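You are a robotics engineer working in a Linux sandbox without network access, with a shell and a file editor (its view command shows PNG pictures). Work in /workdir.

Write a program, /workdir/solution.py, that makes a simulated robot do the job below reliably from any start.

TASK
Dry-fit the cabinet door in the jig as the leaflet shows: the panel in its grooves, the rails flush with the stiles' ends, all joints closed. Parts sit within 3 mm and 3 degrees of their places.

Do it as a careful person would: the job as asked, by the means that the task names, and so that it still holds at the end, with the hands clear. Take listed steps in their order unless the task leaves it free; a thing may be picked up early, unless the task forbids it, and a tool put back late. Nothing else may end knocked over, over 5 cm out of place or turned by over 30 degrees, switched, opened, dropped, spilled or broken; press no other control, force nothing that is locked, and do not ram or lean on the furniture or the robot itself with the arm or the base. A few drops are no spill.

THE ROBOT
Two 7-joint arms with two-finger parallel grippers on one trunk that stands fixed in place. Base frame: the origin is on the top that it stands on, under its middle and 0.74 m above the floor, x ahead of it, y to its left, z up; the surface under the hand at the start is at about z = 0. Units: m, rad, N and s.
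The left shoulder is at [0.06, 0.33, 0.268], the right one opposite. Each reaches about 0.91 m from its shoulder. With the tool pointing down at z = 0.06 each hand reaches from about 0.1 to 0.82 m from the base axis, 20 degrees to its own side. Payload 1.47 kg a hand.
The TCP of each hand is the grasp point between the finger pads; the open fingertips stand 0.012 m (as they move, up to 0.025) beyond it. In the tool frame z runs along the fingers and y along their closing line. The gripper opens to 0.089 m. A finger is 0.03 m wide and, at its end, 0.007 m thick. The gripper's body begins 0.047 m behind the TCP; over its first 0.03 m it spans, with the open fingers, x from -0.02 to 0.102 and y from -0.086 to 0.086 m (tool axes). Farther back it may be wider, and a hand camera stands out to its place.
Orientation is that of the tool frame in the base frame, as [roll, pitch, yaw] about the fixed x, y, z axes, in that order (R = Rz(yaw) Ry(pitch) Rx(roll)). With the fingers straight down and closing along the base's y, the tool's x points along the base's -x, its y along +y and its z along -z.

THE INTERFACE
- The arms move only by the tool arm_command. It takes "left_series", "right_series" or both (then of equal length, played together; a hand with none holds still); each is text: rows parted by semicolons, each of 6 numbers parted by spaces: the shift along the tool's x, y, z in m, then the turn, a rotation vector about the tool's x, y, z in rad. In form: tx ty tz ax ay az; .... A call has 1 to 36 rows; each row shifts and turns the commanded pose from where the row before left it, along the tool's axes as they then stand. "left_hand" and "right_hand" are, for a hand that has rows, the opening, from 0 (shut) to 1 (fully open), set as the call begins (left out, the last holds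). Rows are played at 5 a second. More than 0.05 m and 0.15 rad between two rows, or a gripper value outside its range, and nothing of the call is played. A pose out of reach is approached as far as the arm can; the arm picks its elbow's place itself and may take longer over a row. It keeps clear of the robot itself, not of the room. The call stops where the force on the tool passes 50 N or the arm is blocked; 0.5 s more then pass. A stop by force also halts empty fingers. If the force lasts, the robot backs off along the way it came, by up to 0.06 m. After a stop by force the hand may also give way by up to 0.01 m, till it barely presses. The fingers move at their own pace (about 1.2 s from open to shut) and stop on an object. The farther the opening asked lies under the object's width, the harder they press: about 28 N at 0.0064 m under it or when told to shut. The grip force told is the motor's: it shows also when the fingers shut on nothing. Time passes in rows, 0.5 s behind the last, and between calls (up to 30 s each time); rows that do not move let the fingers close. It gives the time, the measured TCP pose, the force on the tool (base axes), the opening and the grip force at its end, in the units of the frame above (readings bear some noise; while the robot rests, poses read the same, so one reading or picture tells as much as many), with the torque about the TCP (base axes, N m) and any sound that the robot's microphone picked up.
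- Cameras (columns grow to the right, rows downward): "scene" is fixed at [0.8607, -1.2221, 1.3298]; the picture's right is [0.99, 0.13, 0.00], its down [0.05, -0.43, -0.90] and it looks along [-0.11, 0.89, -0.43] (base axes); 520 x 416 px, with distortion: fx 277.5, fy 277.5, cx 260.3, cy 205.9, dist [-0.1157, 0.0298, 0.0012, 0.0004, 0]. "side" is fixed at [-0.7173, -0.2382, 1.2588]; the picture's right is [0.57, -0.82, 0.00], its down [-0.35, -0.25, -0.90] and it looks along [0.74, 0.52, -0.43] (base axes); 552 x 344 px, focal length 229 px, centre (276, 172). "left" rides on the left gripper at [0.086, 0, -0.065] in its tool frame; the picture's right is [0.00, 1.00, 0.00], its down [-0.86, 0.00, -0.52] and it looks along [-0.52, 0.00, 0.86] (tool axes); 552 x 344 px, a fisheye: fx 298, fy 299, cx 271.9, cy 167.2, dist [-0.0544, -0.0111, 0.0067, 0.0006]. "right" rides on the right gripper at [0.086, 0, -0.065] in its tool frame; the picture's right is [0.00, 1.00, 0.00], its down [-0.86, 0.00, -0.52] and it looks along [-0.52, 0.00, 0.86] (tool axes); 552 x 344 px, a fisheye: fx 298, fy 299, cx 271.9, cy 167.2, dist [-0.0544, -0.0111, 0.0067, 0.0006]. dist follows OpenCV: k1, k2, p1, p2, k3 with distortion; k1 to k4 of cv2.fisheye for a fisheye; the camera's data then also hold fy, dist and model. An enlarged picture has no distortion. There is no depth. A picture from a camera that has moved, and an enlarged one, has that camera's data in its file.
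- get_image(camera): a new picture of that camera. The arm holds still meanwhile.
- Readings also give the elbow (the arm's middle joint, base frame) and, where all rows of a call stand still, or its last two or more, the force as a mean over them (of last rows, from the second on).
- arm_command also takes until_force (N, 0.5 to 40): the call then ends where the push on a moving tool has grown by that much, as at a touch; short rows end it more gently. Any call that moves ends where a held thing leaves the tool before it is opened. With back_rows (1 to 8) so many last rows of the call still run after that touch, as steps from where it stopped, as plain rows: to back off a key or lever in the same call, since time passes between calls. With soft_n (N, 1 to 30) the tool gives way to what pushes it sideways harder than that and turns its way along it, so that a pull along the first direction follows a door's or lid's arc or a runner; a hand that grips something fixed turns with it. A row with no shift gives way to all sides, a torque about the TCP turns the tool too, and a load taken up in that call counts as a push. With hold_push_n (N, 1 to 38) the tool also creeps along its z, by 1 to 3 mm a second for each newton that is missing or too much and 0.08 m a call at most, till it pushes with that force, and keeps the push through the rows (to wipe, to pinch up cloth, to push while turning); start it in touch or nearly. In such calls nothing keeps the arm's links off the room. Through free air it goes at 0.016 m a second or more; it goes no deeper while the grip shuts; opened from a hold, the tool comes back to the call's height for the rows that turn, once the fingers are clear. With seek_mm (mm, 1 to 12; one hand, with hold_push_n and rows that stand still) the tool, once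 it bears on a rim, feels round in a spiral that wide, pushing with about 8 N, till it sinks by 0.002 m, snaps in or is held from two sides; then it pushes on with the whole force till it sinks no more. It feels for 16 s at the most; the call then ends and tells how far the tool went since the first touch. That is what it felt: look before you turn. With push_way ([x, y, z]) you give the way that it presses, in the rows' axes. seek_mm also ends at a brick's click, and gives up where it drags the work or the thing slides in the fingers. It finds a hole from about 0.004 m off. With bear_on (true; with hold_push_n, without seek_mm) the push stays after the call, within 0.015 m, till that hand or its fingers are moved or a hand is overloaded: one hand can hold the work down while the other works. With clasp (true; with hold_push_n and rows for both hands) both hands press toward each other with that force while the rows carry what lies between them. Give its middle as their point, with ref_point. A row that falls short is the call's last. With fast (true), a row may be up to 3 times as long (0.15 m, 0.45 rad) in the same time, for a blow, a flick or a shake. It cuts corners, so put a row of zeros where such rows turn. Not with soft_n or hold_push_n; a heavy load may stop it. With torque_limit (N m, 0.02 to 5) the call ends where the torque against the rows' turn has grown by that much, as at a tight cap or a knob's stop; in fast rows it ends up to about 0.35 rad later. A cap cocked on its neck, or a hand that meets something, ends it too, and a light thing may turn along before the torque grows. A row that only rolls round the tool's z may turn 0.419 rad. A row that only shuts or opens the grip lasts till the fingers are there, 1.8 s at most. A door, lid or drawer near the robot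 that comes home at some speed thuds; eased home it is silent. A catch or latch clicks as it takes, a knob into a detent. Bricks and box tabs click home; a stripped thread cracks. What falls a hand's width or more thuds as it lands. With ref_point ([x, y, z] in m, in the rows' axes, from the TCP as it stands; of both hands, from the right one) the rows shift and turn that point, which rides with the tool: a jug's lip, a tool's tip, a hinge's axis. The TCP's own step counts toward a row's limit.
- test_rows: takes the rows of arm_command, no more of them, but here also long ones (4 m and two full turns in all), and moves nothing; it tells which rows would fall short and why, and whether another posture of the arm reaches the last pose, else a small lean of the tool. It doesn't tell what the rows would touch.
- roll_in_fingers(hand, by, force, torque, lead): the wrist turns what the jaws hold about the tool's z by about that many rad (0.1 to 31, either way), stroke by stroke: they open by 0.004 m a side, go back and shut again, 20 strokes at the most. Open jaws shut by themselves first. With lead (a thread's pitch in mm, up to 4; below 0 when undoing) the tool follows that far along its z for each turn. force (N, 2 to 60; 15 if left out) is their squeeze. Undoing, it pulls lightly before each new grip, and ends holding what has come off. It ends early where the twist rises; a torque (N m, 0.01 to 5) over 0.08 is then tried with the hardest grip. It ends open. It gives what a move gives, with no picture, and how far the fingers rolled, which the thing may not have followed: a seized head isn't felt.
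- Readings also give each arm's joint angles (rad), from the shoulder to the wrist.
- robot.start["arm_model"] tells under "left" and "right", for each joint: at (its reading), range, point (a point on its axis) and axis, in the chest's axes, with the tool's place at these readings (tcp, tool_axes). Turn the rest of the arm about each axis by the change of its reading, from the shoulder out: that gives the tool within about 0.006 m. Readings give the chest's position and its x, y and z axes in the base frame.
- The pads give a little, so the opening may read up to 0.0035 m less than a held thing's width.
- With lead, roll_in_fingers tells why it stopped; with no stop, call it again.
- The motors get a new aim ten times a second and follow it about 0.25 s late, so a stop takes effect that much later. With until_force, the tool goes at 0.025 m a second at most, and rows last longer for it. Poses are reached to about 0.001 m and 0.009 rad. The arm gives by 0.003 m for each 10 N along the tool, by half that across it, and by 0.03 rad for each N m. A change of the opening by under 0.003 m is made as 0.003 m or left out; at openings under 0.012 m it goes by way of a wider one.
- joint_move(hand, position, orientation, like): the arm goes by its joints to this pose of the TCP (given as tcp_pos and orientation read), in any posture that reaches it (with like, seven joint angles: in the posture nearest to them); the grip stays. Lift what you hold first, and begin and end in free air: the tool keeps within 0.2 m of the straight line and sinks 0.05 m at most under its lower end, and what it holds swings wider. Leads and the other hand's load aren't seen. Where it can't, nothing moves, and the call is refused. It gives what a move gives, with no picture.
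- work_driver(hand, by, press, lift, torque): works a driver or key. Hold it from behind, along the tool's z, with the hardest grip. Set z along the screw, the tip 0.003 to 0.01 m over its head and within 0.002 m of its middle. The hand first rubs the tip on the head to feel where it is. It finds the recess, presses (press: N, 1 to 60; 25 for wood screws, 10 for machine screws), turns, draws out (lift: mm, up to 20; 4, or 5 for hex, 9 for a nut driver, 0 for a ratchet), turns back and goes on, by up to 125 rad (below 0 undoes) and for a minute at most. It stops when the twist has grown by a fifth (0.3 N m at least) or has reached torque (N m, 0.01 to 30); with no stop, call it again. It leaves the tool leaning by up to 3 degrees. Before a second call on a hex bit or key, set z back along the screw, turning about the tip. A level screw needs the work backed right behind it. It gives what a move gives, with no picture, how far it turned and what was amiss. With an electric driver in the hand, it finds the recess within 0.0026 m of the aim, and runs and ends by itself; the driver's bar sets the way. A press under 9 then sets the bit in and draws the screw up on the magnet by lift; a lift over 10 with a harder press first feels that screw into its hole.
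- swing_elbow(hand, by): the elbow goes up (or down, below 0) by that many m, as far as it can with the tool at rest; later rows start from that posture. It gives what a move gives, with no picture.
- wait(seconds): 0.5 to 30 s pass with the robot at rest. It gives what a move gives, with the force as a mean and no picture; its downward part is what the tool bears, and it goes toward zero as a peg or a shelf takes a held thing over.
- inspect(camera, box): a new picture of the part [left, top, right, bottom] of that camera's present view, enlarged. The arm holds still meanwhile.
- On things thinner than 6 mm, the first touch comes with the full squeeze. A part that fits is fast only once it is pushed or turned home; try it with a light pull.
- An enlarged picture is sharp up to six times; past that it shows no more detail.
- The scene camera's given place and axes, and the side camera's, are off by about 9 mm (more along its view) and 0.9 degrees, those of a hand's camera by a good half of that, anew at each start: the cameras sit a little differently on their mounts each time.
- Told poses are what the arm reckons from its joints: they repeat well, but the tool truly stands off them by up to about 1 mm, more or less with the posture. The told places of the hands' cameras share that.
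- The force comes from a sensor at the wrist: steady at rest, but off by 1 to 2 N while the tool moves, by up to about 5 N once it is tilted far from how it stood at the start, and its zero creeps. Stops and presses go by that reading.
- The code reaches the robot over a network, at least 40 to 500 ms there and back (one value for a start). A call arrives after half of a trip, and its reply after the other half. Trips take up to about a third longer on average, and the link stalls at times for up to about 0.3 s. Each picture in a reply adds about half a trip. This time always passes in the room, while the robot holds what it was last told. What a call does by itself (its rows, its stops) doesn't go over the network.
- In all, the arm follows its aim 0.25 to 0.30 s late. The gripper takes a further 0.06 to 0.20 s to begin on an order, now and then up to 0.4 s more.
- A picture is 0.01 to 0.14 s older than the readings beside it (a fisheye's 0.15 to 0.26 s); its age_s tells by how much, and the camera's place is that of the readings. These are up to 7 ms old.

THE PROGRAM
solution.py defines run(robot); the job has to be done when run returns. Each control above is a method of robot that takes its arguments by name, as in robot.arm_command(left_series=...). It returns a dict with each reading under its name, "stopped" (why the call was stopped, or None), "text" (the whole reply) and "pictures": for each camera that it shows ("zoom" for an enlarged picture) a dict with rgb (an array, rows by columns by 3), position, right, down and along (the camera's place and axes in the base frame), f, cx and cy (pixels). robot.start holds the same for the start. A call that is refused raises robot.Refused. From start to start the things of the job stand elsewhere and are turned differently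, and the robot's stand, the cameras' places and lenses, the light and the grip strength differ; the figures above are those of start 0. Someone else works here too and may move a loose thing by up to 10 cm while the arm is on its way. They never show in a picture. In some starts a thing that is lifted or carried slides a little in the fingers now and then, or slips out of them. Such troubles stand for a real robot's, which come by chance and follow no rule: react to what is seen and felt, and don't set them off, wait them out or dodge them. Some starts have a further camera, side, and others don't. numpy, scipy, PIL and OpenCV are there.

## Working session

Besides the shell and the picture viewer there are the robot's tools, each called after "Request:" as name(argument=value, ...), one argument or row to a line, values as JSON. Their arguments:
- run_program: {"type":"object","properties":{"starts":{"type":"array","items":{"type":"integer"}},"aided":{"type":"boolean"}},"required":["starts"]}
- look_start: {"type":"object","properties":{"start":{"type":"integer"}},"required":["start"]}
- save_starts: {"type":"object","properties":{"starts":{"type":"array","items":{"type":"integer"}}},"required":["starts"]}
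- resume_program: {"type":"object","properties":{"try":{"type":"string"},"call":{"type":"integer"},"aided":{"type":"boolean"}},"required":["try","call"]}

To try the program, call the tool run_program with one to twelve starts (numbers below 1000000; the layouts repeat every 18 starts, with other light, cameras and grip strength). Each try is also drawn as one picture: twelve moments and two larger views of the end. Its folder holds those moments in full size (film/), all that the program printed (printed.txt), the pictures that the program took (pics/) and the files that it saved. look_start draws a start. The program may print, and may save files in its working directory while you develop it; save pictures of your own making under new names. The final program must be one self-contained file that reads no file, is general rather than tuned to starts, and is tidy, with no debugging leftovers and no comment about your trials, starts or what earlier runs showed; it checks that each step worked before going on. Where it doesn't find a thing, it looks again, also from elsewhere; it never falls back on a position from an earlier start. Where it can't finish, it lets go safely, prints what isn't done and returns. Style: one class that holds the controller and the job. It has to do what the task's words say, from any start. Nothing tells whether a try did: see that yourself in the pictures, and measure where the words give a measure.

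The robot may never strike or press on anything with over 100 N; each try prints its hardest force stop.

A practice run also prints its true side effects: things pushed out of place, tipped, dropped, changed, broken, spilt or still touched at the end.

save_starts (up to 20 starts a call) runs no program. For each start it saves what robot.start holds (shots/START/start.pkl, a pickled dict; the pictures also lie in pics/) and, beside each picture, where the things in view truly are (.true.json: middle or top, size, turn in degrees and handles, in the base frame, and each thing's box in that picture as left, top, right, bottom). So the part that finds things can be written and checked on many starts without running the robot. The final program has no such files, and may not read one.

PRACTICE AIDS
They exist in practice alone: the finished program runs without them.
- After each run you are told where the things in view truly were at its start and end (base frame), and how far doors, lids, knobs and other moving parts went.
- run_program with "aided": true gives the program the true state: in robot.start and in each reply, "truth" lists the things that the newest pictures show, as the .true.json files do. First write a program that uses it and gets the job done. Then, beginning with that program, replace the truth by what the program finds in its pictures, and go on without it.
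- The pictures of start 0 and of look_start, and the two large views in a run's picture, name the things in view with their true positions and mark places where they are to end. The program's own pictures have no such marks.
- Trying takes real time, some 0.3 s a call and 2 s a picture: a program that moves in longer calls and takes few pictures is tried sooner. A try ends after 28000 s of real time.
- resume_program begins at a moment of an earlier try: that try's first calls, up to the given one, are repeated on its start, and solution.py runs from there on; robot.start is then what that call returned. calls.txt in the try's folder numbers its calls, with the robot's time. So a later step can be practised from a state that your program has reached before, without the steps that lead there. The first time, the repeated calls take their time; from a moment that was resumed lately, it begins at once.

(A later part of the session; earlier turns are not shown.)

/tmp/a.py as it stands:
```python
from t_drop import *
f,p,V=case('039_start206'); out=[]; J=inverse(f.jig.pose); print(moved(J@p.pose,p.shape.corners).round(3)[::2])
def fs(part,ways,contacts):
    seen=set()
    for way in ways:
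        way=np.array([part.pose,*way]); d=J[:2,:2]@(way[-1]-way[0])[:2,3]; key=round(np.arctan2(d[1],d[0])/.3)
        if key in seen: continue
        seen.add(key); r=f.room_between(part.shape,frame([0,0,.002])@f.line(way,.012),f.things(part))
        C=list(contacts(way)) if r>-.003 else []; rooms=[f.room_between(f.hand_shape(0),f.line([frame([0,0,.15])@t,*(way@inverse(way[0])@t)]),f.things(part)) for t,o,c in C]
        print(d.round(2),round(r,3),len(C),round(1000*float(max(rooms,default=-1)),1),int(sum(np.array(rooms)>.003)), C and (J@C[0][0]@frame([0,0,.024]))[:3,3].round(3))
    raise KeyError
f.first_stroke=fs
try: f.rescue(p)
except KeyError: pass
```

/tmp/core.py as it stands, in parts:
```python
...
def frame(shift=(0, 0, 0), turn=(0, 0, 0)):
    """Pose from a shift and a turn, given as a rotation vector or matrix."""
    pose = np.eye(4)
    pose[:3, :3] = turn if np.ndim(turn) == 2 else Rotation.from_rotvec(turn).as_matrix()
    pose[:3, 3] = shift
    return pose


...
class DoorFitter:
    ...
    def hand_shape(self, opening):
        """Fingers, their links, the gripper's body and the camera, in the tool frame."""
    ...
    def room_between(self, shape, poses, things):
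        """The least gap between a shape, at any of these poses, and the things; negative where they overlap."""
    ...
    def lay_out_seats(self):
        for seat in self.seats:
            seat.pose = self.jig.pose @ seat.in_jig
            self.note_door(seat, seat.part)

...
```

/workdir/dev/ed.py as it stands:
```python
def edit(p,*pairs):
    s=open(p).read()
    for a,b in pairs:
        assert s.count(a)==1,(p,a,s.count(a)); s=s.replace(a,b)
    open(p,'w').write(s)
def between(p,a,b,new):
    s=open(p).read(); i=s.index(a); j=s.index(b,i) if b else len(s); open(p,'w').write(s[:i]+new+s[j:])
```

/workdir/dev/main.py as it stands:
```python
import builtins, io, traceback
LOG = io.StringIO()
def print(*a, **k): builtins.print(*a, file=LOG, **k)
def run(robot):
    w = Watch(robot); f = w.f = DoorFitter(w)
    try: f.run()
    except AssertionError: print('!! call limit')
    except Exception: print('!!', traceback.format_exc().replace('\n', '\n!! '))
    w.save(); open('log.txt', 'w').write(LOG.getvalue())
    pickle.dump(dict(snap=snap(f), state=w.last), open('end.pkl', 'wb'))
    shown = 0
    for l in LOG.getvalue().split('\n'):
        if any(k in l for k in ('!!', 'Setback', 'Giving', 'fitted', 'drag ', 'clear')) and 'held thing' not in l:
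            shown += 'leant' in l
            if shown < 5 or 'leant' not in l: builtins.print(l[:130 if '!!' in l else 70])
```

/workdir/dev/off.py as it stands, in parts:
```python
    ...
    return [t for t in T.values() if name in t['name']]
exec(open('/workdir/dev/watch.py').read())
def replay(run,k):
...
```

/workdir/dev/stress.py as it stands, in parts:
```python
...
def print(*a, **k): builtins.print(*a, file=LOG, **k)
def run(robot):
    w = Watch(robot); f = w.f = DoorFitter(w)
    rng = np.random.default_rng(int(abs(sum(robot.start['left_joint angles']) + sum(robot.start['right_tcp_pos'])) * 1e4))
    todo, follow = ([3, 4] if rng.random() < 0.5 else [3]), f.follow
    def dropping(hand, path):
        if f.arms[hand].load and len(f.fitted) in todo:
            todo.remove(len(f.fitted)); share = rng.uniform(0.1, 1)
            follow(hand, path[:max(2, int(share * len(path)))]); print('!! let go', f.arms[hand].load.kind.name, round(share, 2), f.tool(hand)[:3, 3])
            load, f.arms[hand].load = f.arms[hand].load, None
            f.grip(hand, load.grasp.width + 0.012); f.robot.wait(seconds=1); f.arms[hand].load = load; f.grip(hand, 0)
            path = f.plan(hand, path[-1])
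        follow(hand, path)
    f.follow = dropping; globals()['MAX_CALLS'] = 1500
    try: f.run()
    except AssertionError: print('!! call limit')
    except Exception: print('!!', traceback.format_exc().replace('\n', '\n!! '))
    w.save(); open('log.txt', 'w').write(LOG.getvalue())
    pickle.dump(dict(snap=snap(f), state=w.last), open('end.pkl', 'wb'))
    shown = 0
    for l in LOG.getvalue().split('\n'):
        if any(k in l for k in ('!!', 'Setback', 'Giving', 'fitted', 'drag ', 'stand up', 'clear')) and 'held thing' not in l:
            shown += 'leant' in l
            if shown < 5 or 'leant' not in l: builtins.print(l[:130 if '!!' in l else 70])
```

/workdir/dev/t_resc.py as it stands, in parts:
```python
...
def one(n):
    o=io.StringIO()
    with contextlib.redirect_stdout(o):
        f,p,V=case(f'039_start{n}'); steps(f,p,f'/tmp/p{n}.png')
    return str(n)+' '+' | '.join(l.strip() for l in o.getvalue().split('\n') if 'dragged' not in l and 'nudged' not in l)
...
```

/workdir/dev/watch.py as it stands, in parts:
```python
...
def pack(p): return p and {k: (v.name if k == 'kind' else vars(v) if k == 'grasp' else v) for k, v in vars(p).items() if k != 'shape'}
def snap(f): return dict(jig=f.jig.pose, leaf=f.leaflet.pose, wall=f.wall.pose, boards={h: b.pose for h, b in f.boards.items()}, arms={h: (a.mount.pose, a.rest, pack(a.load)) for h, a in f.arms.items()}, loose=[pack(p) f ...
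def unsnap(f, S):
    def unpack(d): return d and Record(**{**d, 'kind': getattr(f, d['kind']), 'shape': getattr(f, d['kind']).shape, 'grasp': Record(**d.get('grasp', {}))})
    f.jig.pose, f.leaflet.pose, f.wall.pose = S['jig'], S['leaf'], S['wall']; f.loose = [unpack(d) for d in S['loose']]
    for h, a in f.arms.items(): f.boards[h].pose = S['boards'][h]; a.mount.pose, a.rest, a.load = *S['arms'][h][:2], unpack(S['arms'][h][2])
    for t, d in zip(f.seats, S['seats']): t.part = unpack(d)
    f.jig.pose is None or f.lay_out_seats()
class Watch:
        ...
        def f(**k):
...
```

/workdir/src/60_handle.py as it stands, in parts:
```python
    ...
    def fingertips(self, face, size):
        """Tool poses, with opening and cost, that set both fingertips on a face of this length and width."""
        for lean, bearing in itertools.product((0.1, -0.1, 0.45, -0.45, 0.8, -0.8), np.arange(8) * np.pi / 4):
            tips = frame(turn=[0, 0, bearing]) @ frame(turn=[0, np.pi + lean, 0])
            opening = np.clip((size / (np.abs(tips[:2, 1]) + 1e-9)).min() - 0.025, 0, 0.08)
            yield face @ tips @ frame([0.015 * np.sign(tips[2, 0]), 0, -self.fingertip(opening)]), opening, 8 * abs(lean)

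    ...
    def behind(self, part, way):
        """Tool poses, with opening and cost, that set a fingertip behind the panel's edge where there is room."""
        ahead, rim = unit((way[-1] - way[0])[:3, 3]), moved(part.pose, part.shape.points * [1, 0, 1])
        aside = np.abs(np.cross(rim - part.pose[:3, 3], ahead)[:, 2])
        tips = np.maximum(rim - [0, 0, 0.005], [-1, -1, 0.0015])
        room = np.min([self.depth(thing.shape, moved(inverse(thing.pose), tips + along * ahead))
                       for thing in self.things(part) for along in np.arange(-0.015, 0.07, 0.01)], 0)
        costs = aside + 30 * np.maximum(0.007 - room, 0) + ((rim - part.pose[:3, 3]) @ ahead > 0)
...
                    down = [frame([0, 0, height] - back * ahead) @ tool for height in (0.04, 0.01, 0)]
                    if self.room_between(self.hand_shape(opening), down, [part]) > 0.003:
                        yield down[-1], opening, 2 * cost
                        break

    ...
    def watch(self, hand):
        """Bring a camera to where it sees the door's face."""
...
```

```bash
cd /workdir && python3 - <<'E'
import sys; sys.path.insert(0,'dev')
from ed import edit
edit('src/60_handle.py',("""        for tilt in (0, 0.35) if costs.min() < 0.04 else ():
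            for tool, opening, cost in self.fingertips(frame(tips[costs.argmin()], np.cross([0, 0, tilt], ahead)), 0):
                for back in np.arange(0.008, 0.045, 0.004):
""","""        for tilt, span in ((0, 0), (0.4, 0.08)) if costs.min() < 0.04 else ():
            for tool, opening, cost in self.fingertips(frame(tips[costs.argmin()], np.cross([0, 0, tilt], ahead)), span):
                tool = tool @ frame([0, np.copysign(opening / 2, tool[:3, 1] @ ahead), 0])
                for back in np.arange(0.006, 0.045, 0.003):
"""),
("that set the shut fingers behind the panel's edge where there is room.","that set a fingertip behind the panel's edge where there is room."))
E
dev/py /tmp/a.py; cat > /tmp/b.py <<'E'
from t_resc import *
print(one(206))
E
dev/py /tmp/b.py
```

```text
[[ 0.146 -0.107 -0.001]
 [ 0.002 -0.111  0.004]
 [ 0.146 -0.032  0.054]
 [ 0.003 -0.035  0.059]]
[ 0.02 -0.06] 0.006 69 9.6 9 [ 0.046 -0.01   0.054]
[-0.01 -0.06] 0.006 69 10.5 9 [ 0.051 -0.01   0.054]
[ 0.01 -0.07] 0.006 69 9.6 9 [ 0.048 -0.01   0.054]
[-0.04 -0.07] 0.006 0 -1000.0 0 []
[ 0.06 -0.07] 0.005 71 12.7 14 [ 0.029 -0.009  0.054]
[-0.07 -0.07] 0.005 66 10.3 5 [ 0.157 -0.017  0.053]
[0.16 0.04] -0.01 0 -1000.0 0 []
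[0.18 0.02] -0.004 0 -1000.0 0 []
206 drag left panel [0.514 0.112 0.029] to [0.55 0.16] 0.0 2 [-0.2 -0.4 -0.9] 0.08 2 | 3 s | UP | 
```

```bash
cd /workdir && python3 - <<'E'
import sys; sys.path.insert(0,'dev')
from ed import edit
edit('src/60_handle.py',("""                for back in np.arange(0.006, 0.045, 0.003):
""","""                over_bench = self.room_between(self.hand_shape(opening), tool, [self.bench]) > 0
                for back in np.arange(0.006, 0.045, 0.003) if over_bench else ():
"""))
edit('dev/watch.py',("boards={h: b.pose for h, b in f.boards.items()},","boards={h: b.pose for h, b in f.boards.items()}, bhome=f.boards['left'].home,"),
("    f.jig.pose is None or f.lay_out_seats()","    f.boards['left'].home = S.get('bhome'); f.jig.pose is None or f.lay_out_seats()"))
E
grep -n -A22 "let go" runs/039_start208/log.txt | cut -c1-170 | head -50; grep -h "let go" runs/039_*/log.txt; ls -d runs/039*
```

```text
54:!! let go panel 0.98 [0.5528 0.0521 0.2956]
55-521 Setback: the panel slipped out of the left hand.
56-<71><72>   check bottom stile 0.77 [-0.1 -0.0 -0.0|0 0 0]
57-   check first rail 0.69 [-0.3 -0.1 -0.1|0 5 0]
58-   check second rail 0.79 [-0.2 0.0 -0.0|0 -2 -0]
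59-<73><74><75><76>   find panel [0.53, 0.51, 0.37]
60-<77><78><79><80>   find panel [0.5, 0.48]
61-<81><82><83><84>   find panel [0.46, 0.4, 0.37]
62-<85><86><87><88>   find stile [0.76, 0.76, 0.76]
63-   find panel [0.39, 0.35, 0.34]
64-<89><90><91><92>   find panel [0.47, 0.38, 0.33]
65-<93><94><95><96>   find panel [0.47, 0.46, 0.41]
66-<97><98><99><100>   find stile [0.76, 0.76, 0.76]
67-   find panel [0.35, 0.29, 0.29]
68-<101><102><103><104>   find panel [0.54, 0.51, 0.48]
69-<105><106><107>   examine panel 0.37 [-1.4 2.4 2.3|-44 -2 -2]
70-795 Setback: the panel is no longer where it was.
71-<108><109>   check bottom stile 0.69 [0.5 0.0 -0.0|-0 0 0]
72-   check first rail 0.69 [-0.2 -0.1 -0.1|0 0 0]
73-   check second rail 0.76 [-0.1 -0.0 -0.0|0 1 0]
74-<110><111><112><113>   find panel [0.46, 0.32, 0.26]
75-<114><115><116><117>   find panel [0.44, 0.41, 0.35]
76-<118><119><120><121>   find panel [0.74, 0.47, 0.42]
!! let go panel 0.18 [0.4042 0.4562 0.2476]
!! let go stile 0.73 [ 0.4984 -0.0982  0.2468]
!! let go panel 0.2 [0.469  0.3683 0.2487]
!! let go panel 0.68 [0.4859 0.1811 0.2869]
!! let go panel 0.4 [0.4492 0.2532 0.2653]
!! let go panel 0.41 [0.4377 0.2773 0.2449]
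!! let go panel 0.78 [0.4566 0.0948 0.2686]
!! let go stile 0.66 [ 0.5138 -0.1425  0.248 ]
!! let go panel 0.26 [0.4588 0.3019 0.2489]
!! let go panel 0.86 [0.4979 0.1669 0.2986]
!! let go panel 0.98 [0.5528 0.0521 0.2956]
!! let go panel 0.68 [0.4784 0.1314 0.2573]
!! let go stile 0.9 [ 0.5191 -0.0624  0.2545]
!! let go panel 0.3 [0.4082 0.3545 0.2371]
runs/039_start200
runs/039_start201
runs/039_start202
runs/039_start203
runs/039_start204
runs/039_start205
runs/039_start206
runs/039_start207
runs/039_start208
runs/039_start210
runs/039_start212
runs/039_start214
```

```bash
cd /workdir && sed -i "s/l\[:130 if '!!' in l else 70\]/l[:130 if '!!' in l else 85]/; s/'clear'))/'tidied', 'nudged'))/" dev/stress.py dev/main.py && dev/build stress
```

```text
(no output)
```

Request:
run_program(
  starts=[201,202,203,204,206,207,208,212,214,209],
  aided=true,
)

```text
start 201: the program ran to its end; ended at 3221 s after 1500 calls; force stops 0; side effects: none; picture: runs/040_start201/film.png
truly, at the start (base frame, m): 
truly, at the end (base frame, m): door jig middle [0.524, 0.01, 0.055], turned 146.0 degrees; grooved stile middle [0.524, 0.01, 0.049], turned 146.0 degrees; tenoned rail middle [0.6, -0.041, 0.115], turned 146.0 degrees; tenoned rail middle [0.448, 0.061, 0.115], turned -34.0 degrees; thin door panel middle [0.316, 0.291, 0.003], turned 86.0 degrees; grooved stile middle [0.498, -0.322, 0.038], turned 163.0 degrees; stile board middle [0.508, -0.288, 0.011], turned 73.0 degrees; rail board middle [0.478, 0.423, 0.012], turned 73.0 degrees
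258 Setback: the stile slipped out of the right hand.
   drag left rail [0.361 0.41  0.015] to [0.31 0.46] -0.0 2 [ 0.3 -0.5 -0.9] 0.056 6
!! 501 arm_command the left upper arm leant on something, up to 58 N [-1.316, 1.168, 2.234, 2.539, -0.944, 2.225, -2.264]
!! 501 arm_command stopped in row 1 (left hand): the arm was blocked (upper arm on something outside); the commanded pose is now t
!! 515 arm_command the left upper arm leant on something, up to 54 N [-1.314, 1.168, 2.232, 2.539, -0.949, 2.222, -2.267]
!! 515 arm_command stopped in row 2 (left hand): the arm was blocked (upper arm on something outside); the commanded pose is now t
516 Setback: the left arm does not get through.
!! let go panel 0.2 [0.459  0.3637 0.2484]
743 Setback: the panel slipped out of the left hand.
   drag left board [ 0.477  0.422 -0.   ] to [0.602 0.422] -0.0 2 [-0.  -0.1 -1. ] 0.
853 Setback: something is in the way to the board.
   drag left panel [0.355 0.371 0.014] to [0.31 0.38] -0.0 2 [-0.  -0.1 -1. ] 0.0 9
   nudged None [0.2 0.4 0.2|4 1 2]
   drag left panel [0.343 0.375 0.008] to [0.31 0.34] -0.0 2 [ 0.   0.1 -1. ] 0.0 6
   nudged None [0.3 0.0 0.4|0 -2 2]
   drag left panel [0.328 0.345 0.007] to [0.31 0.28] 0.0 2 [-0.4 -0.  -0.9] 0.0 10
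   nudged None [-0.2 0.4 1.1|-4 -2 1]
   drag left board [ 0.478  0.422 -0.   ] to [0.478 0.472] 0.0 2 [ 0.1 -0.  -1. ] 0.0
1331 Setback: something is in the way to the board.
   drag left board [ 0.478  0.422 -0.   ] to [0.478 0.472] 0.0 2 [ 0.1 -0.  -1. ] 0.0
1461 Setback: something is in the way to the board.
<146>!! call limit

start 202: the program ran to its end; ended at 3031 s after 1500 calls; force stops 0; side effects: none; picture: runs/040_start202/film.png
truly, at the start (base frame, m): door jig middle [0.503, 0.039, 0.055], turned -91.0 degrees; grooved stile middle [0.452, -0.172, 0.029], turned 6.0 degrees; tenoned rail middle [0.367, 0.371, 0.047], turned -97.0 degrees; tenoned rail middle [0.463, 0.261, 0.014], turned 101.0 degrees; thin door panel middle [0.444, 0.387, 0.056], turned 92.0 degrees; grooved stile middle [0.516, -0.335, 0.038], turned -179.0 degrees; leaflet middle [0.206, 0.033, 0.133], turned 92.0 degrees; stile board middle [0.516, -0.3, 0.011], turned 91.0 degrees
truly, at the end (base frame, m): door jig middle [0.503, 0.039, 0.055], turned -91.0 degrees; grooved stile middle [0.503, 0.039, 0.049], turned 89.0 degrees; tenoned rail middle [0.505, 0.13, 0.115], turned -91.0 degrees; tenoned rail middle [0.502, -0.053, 0.115], turned 88.0 degrees; thin door panel middle [0.329, 0.294, 0.008], turned -24.0 degrees; grooved stile middle [0.516, -0.335, 0.038], turned -179.0 degrees; stile board middle [0.516, -0.3, 0.011], turned 91.0 degrees; rail board middle [0.49, 0.389, 0.012], turned 92.0 degrees
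truly, parts that move: work light head turns from 0 (shut) to 60 (open) degrees: 0 at the start, 0 to 0 on the way, 0 at the end
518 Setback: the panel slipped out of the left hand.
!! let go panel 0.68 [0.4575 0.1676 0.2784]
665 Setback: the panel slipped out of the left hand.
   drag left board [ 0.485  0.389 -0.   ] to [0.435 0.489] 0.0 2 [-0.   0.1 -1. ] 0.0
765 Setback: something is in the way to the board.
   drag right panel [0.375 0.286 0.015] to [0.31 0.3 ] 0.0 2 [ 0.4 -0.  -0.9] 0.0 7
   nudged None [0.0 1.0 0.5|-1 0 3]
1080 Setback: no panel can be grasped.
1384 Setback: no panel can be grasped.
!! call limit

start 203: the program ran to its end; ended at 3395 s after 1500 calls; force stops 0; side effects: none; picture: runs/040_start203/film.png
truly, at the start (base frame, m): door jig middle [0.45, 0.02, 0.055], turned 25.0 degrees; grooved stile middle [0.435, -0.205, 0.01], turned 14.0 degrees; tenoned rail middle [0.611, 0.449, 0.047], turned 74.0 degrees; tenoned rail middle [0.586, 0.337, 0.047], turned 83.0 degrees; thin door panel middle [0.421, 0.341, 0.056], turned 114.0 degrees; grooved stile middle [0.511, -0.339, 0.038], turned -161.0 degrees; leaflet middle [0.174, 0.041, 0.133], turned 89.0 degrees; rail board middle [0.462, 0.359, 0.012], turned 114.0 degrees
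truly, at the end (base frame, m): door jig middle [0.45, 0.02, 0.055], turned 25.0 degrees; grooved stile middle [0.45, 0.02, 0.049], turned 25.0 degrees; tenoned rail middle [0.368, -0.019, 0.115], turned 25.0 degrees; tenoned rail middle [0.534, 0.059, 0.115], turned -155.0 degrees; thin door panel middle [0.424, 0.077, 0.043], turned -65.0 degrees; grooved stile middle [0.511, -0.339, 0.038], turned -161.0 degrees; leaflet middle [0.173, 0.045, 0.133], turned 88.0 degrees; rail board middle [0.463, 0.36, 0.012], turned 113.0 degrees
!! let go panel 0.4 [0.4398 0.2746 0.2375]
576 Setback: the panel slipped out of the left hand.
   drag right panel [0.345 0.193 0.003] to [0.388 0.155] 0.06 6 [-0.   0.1 -1. ] 0.06
   stand up right [0.3912 0.1478 0.003 ] 0.144 0.01 [-0.4236  0.9059 -0.    ] [ 0.423
   drag right panel [0.434 0.059 0.05 ] to [0.37 0.16] 0.0 2 [ 0.1  0.1 -1. ] 0.0 2
   nudged None [0.3 0.6 -0.1|-2 -0 0]
   drag right panel [0.429 0.067 0.047] to [0.37 0.16] -0.0 2 [-0.1  0.  -1. ] 0.0 2
   nudged None [0.1 -0.7 0.7|-2 -0 1]
   drag right panel [0.424 0.076 0.044] to [0.37 0.16] -0.0 2 [ 0.3 -0.4 -0.9] 0.08 4
   drag right panel [0.425 0.076 0.043] to [0.37 0.16] 0.0 2 [ 0.3 -0.4 -0.9] 0.08 4
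!! 1342 arm_command the right upper arm leant on something, up to 6 N [0.642, 1.152, 1.34, 1.028, -1.382, 2.065, 0.309]
   drag right panel [0.424 0.077 0.043] to [0.37 0.16] 0.0 2 [ 0.3 -0.4 -0.9] 0.08 4
!! call limit

start 204: the program ran to its end; ended at 3321 s after 1410 calls; force stops 0; side effects: none; picture: runs/040_start204/film.png
truly, at the start (base frame, m): door jig middle [0.446, 0.035, 0.055], turned 142.0 degrees; grooved stile middle [0.511, -0.151, 0.029], turned 175.0 degrees; tenoned rail middle [0.359, 0.338, 0.047], turned 43.0 degrees; tenoned rail middle [0.613, 0.275, 0.047], turned 58.0 degrees; thin door panel middle [0.42, 0.349, 0.056], turned 82.0 degrees; grooved stile middle [0.505, -0.344, 0.038], turned -171.0 degrees; leaflet middle [0.165, 0.003, 0.133], turned 87.0 degrees; rail board middle [0.465, 0.343, 0.012], turned 82.0 degrees
truly, at the end (base frame, m): door jig middle [0.446, 0.035, 0.055], turned 142.0 degrees; grooved stile middle [0.445, 0.035, 0.049], turned 143.0 degrees; tenoned rail middle [0.373, 0.091, 0.115], turned -37.0 degrees; tenoned rail middle [0.519, -0.021, 0.115], turned 142.0 degrees; thin door panel middle [0.446, 0.035, 0.114], turned 143.0 degrees; grooved stile middle [0.446, 0.036, 0.182], turned -37.0 degrees; stile board middle [0.499, -0.31, 0.011], turned 99.0 degrees; rail board middle [0.466, 0.343, 0.012], turned 83.0 degrees
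!! let go panel 0.41 [0.4578 0.1844 0.2549]
548 Setback: the panel slipped out of the right hand.
   drag left board [ 0.465  0.339 -0.   ] to [0.54  0.414] -0.0 2 [-0.1 -0.4 -0.9] 0.
   drag left panel [0.393 0.339 0.007] to [0.39 0.26] 0.0 2 [-0.4  0.  -0.9] 0.0 10
   nudged None [-0.6 -0.8 0.4|-3 1 5]
860 Setback: the left arm does not get through.
   drag right panel [0.396 0.268 0.003] to [0.45  0.254] -0.13 3 [ 0.1  0.1 -1. ] 0.0
   drag left panel [0.449 0.254 0.003] to [0.539 0.123] -0.54 7 [-0.4  0.1 -0.9] 0.06
   stand up left [0.5498 0.1045 0.003 ] 0.094 0.041 [0.6086 0.7935 0.    ] [-0.6081 -
<152><153><154><155>   drag left board [ 0.538  0.406 -0.   ] to [0.465 0.339] -0.07 
<156><157><158><159>The door is dry-fitted.

start 206: the program ran to its end; ended at 2757 s after 1133 calls; force stops 0; side effects: none; picture: runs/040_start206/film.png
truly, at the start (base frame, m): door jig middle [0.499, 0.01, 0.055], turned 126.0 degrees; grooved stile middle [0.542, -0.356, 0.029], turned 179.0 degrees; tenoned rail middle [0.628, 0.252, 0.047], turned 96.0 degrees; tenoned rail middle [0.406, 0.293, 0.047], turned 24.0 degrees; thin door panel middle [0.432, 0.387, 0.056], turned 112.0 degrees; grooved stile middle [0.47, -0.284, 0.038], turned -177.0 degrees; leaflet middle [0.208, 0.033, 0.133], turned 89.0 degrees; stile board middle [0.468, -0.249, 0.011], turned 93.0 degrees; rail board middle [0.473, 0.404, 0.012], turned 112.0 degrees
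truly, at the end (base frame, m): door jig middle [0.499, 0.01, 0.055], turned 126.0 degrees; grooved stile middle [0.499, 0.01, 0.049], turned -54.0 degrees; tenoned rail middle [0.445, 0.084, 0.115], turned -54.0 degrees; tenoned rail middle [0.554, -0.064, 0.115], turned 126.0 degrees; thin door panel middle [0.5, 0.009, 0.114], turned -54.0 degrees; grooved stile middle [0.499, 0.01, 0.182], turned 126.0 degrees; rail board middle [0.473, 0.404, 0.012], turned 112.0 degrees; stile board middle [0.468, -0.249, 0.011], turned 93.0 degrees
!! let go panel 0.26 [0.4672 0.306  0.2468]
452 Setback: the panel slipped out of the left hand.
   drag left panel [0.614 0.272 0.003] to [0.613 0.067] -1.44 14 [ 0.   0.1 -1. ] 0.0
   drag left panel [0.612 0.227 0.003] to [0.601 0.083] -0.97 10 [ 0.1  0.1 -1. ] 0.0
   stand up left [0.5947 0.0786 0.003 ] 0.094 0.038 [0.8067 0.591  0.    ] [0.8061 0.
   drag left panel [0.55  0.049 0.032] to [0.57 0.14] -0.0 2 [-0.4 -0.1 -0.9] 0.08 7
   nudged None [0.0 -1.1 -0.4|-2 4 -4]
   drag left panel [0.556 0.057 0.029] to [0.61 0.08] 0.0 2 [-0.3 -0.2 -0.9] 0.08 2
   nudged None [-0.4 0.2 0.6|-0 0 1]
798 Setback: the fingers missed the panel.
835 Setback: the panel is no longer where it was.
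   drag left panel [0.567 0.064 0.013] to [0.55 0.18] -0.0 2 [ 0.1 -0.1 -1. ] 0.0 2
   nudged None [-0.6 0.3 0.4|6 7 -0]
   stand up left [0.5592 0.127  0.003 ] 0.094 0.024 [0.8067 0.591  0.    ] [0.8061 0.
The door is dry-fitted.

start 207: the program ran to its end; ended at 2818 s after 1500 calls; force stops 0; side effects: none; picture: runs/040_start207/film.png
truly, at the start (base frame, m): door jig middle [0.478, 0.121, 0.055], turned 172.0 degrees; grooved stile middle [0.551, -0.152, 0.035], turned 46.0 degrees; tenoned rail middle [0.531, 0.495, 0.047], turned -42.0 degrees; tenoned rail middle [0.357, 0.276, 0.015], turned 1.0 degrees; thin door panel middle [0.418, 0.355, 0.056], turned 90.0 degrees; grooved stile middle [0.524, -0.296, 0.038], turned 175.0 degrees; rail board middle [0.463, 0.355, 0.012], turned 90.0 degrees; leaflet middle [0.197, 0.014, 0.133], turned 92.0 degrees
truly, at the end (base frame, m): door jig middle [0.478, 0.121, 0.055], turned 172.0 degrees; grooved stile middle [0.479, 0.121, 0.049], turned -8.0 degrees; tenoned rail middle [0.388, 0.135, 0.115], turned -8.0 degrees; tenoned rail middle [0.57, 0.109, 0.115], turned 172.0 degrees; thin door panel middle [0.309, 0.519, 0.003], turned 101.0 degrees; grooved stile middle [0.524, -0.296, 0.038], turned 175.0 degrees; rail board middle [0.463, 0.355, 0.012], turned 90.0 degrees; stile board middle [0.527, -0.261, 0.011], turned 85.0 degrees
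623 Setback: the panel slipped out of the left hand.
   drag left panel [0.401 0.379 0.024] to [0.31 0.44] 0.0 2 [-0.1 -0.  -1. ] 0.0 6
   nudged None [0.3 1.1 0.3|-2 1 -1]
   drag left panel [0.371 0.384 0.015] to [0.31 0.34] 0.0 2 [-0.1  0.  -1. ] 0.0 6
   nudged None [0.2 0.5 0.2|6 -1 5]
   drag left panel [0.355 0.36  0.006] to [0.31 0.34] -0.0 2 [-0.2 -0.3 -0.9] 0.08 9
   drag left panel [0.327 0.347 0.007] to [0.31 0.46] -0.0 2 [-0.2 -0.4 -0.9] 0.08 12
   drag left panel [0.316 0.422 0.003] to [0.31 0.48] -0.0 2 [ 0.1 -0.4 -0.9] 0.069 6
   drag left panel [0.311 0.473 0.003] to [0.31 0.52] 0.0 2 [-0.1 -0.  -1. ] 0.08 7
<121><122><123>!! call limit

start 208: the program ran to its end; ended at 3063 s after 1228 calls; force stops 0; side effects: door stile b was dropped, not set down; door panel was dropped, not set down; picture: runs/040_start208/film.png
truly, at the start (base frame, m): door jig middle [0.551, 0.03, 0.055], turned -65.0 degrees; grooved stile middle [0.482, -0.264, 0.038], turned -160.0 degrees; tenoned rail middle [0.363, 0.28, 0.047], turned -108.0 degrees; tenoned rail middle [0.495, 0.459, 0.047], turned -151.0 degrees; thin door panel middle [0.443, 0.351, 0.056], turned 86.0 degrees; grooved stile middle [0.506, -0.329, 0.038], turned -160.0 degrees; rail board middle [0.487, 0.348, 0.012], turned 86.0 degrees; leaflet middle [0.206, -0.017, 0.133], turned 86.0 degrees; stile board middle [0.494, -0.296, 0.011], turned 110.0 degrees
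truly, at the end (base frame, m): door jig middle [0.551, 0.03, 0.055], turned -65.0 degrees; grooved stile middle [0.552, 0.03, 0.049], turned -65.0 degrees; tenoned rail middle [0.512, 0.114, 0.115], turned -65.0 degrees; tenoned rail middle [0.591, -0.053, 0.115], turned 115.0 degrees; thin door panel middle [0.552, 0.029, 0.114], turned 115.0 degrees; grooved stile middle [0.552, 0.03, 0.182], turned -64.0 degrees; rail board middle [0.484, 0.348, 0.012], turned 86.0 degrees; stile board middle [0.494, -0.296, 0.011], turned 110.0 degrees
421 Setback: the rail slipped out of the left hand.
!! let go panel 0.98 [0.563  0.0201 0.2854]
718 Setback: the panel slipped out of the right hand.
792 Setback: the panel is no longer where it was.
   drag right panel [0.379 0.081 0.003] to [ 0.438 -0.022] 0.25 10 [ 0.1  0.  -1. ] 0
   stand up right [ 0.4453 -0.019   0.003 ] 0.094 0.016 [-0.9066 -0.422  -0.    ] [ 0
   stand up right [ 0.4453 -0.019   0.003 ] 0.094 0.009 [-0.9066 -0.422  -0.    ] [ 0
!! let go stile 0.88 [ 0.5385 -0.0335  0.2583]
1115 Setback: the stile slipped out of the right hand.
The door is dry-fitted.

start 212: the program ran to its end; ended at 2310 s after 1020 calls; force stops 0; side effects: none; picture: runs/040_start212/film.png
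truly, at the start (base frame, m): door jig middle [0.455, 0.03, 0.055], turned 117.0 degrees; grooved stile middle [0.518, -0.375, 0.033], turned 19.0 degrees; tenoned rail middle [0.373, 0.409, 0.047], turned -56.0 degrees; tenoned rail middle [0.475, 0.237, 0.015], turned 140.0 degrees; thin door panel middle [0.445, 0.36, 0.056], turned 90.0 degrees; grooved stile middle [0.524, -0.279, 0.038], turned 173.0 degrees; stile board middle [0.528, -0.244, 0.011], turned 83.0 degrees; leaflet middle [0.186, -0.047, 0.133], turned 86.0 degrees; rail board middle [0.49, 0.36, 0.012], turned 90.0 degrees
truly, at the end (base frame, m): door jig middle [0.455, 0.03, 0.055], turned 117.0 degrees; grooved stile middle [0.455, 0.031, 0.049], turned 117.0 degrees; tenoned rail middle [0.414, 0.112, 0.115], turned -63.0 degrees; tenoned rail middle [0.497, -0.052, 0.115], turned 117.0 degrees; thin door panel middle [0.455, 0.029, 0.114], turned 117.0 degrees; grooved stile middle [0.455, 0.03, 0.182], turned -63.0 degrees; rail board middle [0.49, 0.36, 0.012], turned 90.0 degrees; stile board middle [0.527, -0.241, 0.011], turned 82.0 degrees
299 Setback: the stile slipped out of the right hand.
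!! let go panel 0.1 [0.453  0.3599 0.2459]
739 Setback: the panel slipped out of the left hand.
!! 845 arm_command the right upper arm leant on something, up to 37 N [0.988, 1.18, 0.051, 0.344, 0.094, 1.396, 2.559]
!! 846 arm_command the right upper arm leant on something, up to 36 N [0.988, 1.073, 0.089, 0.478, 0.07, 1.34, 2.553]
!! let go stile 0.49 [ 0.4883 -0.1502  0.2527]
904 Setback: the stile slipped out of the right hand.
The door is dry-fitted.

start 214: the program ran to its end; ended at 3121 s after 1500 calls; force stops 0; side effects: none; picture: runs/040_start214/film.png
truly, at the start (base frame, m): door jig middle [0.455, 0.062, 0.055], turned 92.0 degrees; grooved stile middle [0.435, -0.13, 0.029], turned -2.0 degrees; tenoned rail middle [0.36, 0.395, 0.047], turned -65.0 degrees; tenoned rail middle [0.588, 0.302, 0.047], turned -149.0 degrees; thin door panel middle [0.44, 0.372, 0.056], turned 90.0 degrees; grooved stile middle [0.485, -0.311, 0.038], turned 166.0 degrees; rail board middle [0.485, 0.372, 0.012], turned 90.0 degrees; leaflet middle [0.177, -0.046, 0.133], turned 87.0 degrees; stile board middle [0.494, -0.277, 0.011], turned 76.0 degrees
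truly, at the end (base frame, m): door jig middle [0.455, 0.062, 0.055], turned 92.0 degrees; grooved stile middle [0.455, 0.061, 0.049], turned 92.0 degrees; tenoned rail middle [0.459, -0.03, 0.115], turned 92.0 degrees; tenoned rail middle [0.452, 0.153, 0.115], turned -88.0 degrees; thin door panel middle [0.285, 0.345, 0.003], turned 148.0 degrees; grooved stile middle [0.485, -0.311, 0.038], turned 166.0 degrees; stile board middle [0.494, -0.277, 0.011], turned 76.0 degrees; rail board middle [0.484, 0.372, 0.012], turned 90.0 degrees
565 Setback: the rail does not come into line.
!! let go panel 0.3 [0.4458 0.2889 0.2598]
882 Setback: the panel slipped out of the left hand.
   drag left board [ 0.483  0.371 -0.   ] to [0.508 0.521] 0.0 2 [ 0.  -0.1 -1. ] 0.0
1006 Setback: something is in the way to the board.
   drag left board [ 0.484  0.373 -0.   ] to [0.509 0.523] -0.0 2 [ 0.  -0.1 -1. ] 0.
1140 Setback: something is in the way to the board.
   drag left board [ 0.484  0.371 -0.   ] to [0.509 0.521] -0.0 2 [ 0.  -0.1 -1. ] 0.
1251 Setback: something is in the way to the board.
   drag left board [ 0.484  0.372 -0.   ] to [0.509 0.522] 0.0 2 [ 0.  -0.1 -1. ] 0.0
1352 Setback: something is in the way to the board.
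   drag left board [ 0.484  0.371 -0.   ] to [0.509 0.521] 0.0 2 [ 0.  -0.1 -1. ] 0.0
1493 Setback: something is in the way to the board.
!! call limit

start 209: the program ran to its end; ended at 2410 s after 988 calls; force stops 0; side effects: none; picture: runs/040_start209/film.png
truly, at the start (base frame, m): 
truly, at the end (base frame, m): door jig middle [0.548, 0.066, 0.055], turned -64.0 degrees; grooved stile middle [0.548, 0.067, 0.049], turned -63.0 degrees; tenoned rail middle [0.59, -0.016, 0.115], turned 117.0 degrees; tenoned rail middle [0.507, 0.148, 0.115], turned -64.0 degrees; thin door panel middle [0.549, 0.066, 0.114], turned -63.0 degrees; grooved stile middle [0.548, 0.067, 0.182], turned -63.0 degrees; rail board middle [0.497, 0.367, 0.012], turned 86.0 degrees; stile board middle [0.517, -0.293, 0.011], turned 95.0 degrees
423 Setback: the rail slipped out of the left hand.
!! let go panel 0.96 [0.528  0.099  0.3006]
622 Setback: the panel slipped out of the left hand.
   drag right panel [0.451 0.029 0.014] to [ 0.45 -0.08] 0.0 2 [ 0.   0.5 -0.9] 0.055
   nudged None [1.3 -1.3 -0.1|1 1 4]
   drag right panel [ 0.445 -0.011  0.007] to [ 0.43 -0.06] -0.0 2 [-0.1  0.1 -1. ] 0
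   nudged None [-0.4 -0.2 -0.1|1 -2 0]
   drag right panel [ 0.43  -0.049  0.003] to [0.427 0.027] -0.58 8 [ 0.   0.1 -1. ] 
   stand up right [0.4431 0.0133 0.003 ] 0.094 0.026 [-0.8893 -0.4573  0.    ] [ 0.88
The door is dry-fitted.
```

```bash
cd /workdir && wc -l src/* && ls backup && cat dev/final dev/build
```

```text
    80 src/00_head.py
   129 src/10_shape.py
   403 src/20_arm.py
    49 src/30_look.py
   199 src/40_fit.py
   191 src/45_find.py
   110 src/50_grasp.py
   574 src/60_handle.py
   139 src/70_job.py
    91 src/80_run.py
  1965 total
solution_034.py
src_031
src_032
src_033
src_034
src_039
src_040
#!/bin/sh
cd /workdir && { cat src/*.py | grep -v '#D$'; printf '\n\ndef run(robot):\n    DoorFitter(robot).run()\n'; } > solution.py && python3 -m py_compile solution.py
#!/bin/sh
cd /workdir && cat src/*.py dev/watch.py dev/${1:-main}.py > solution.py && python3 -m py_compile solution.py
```

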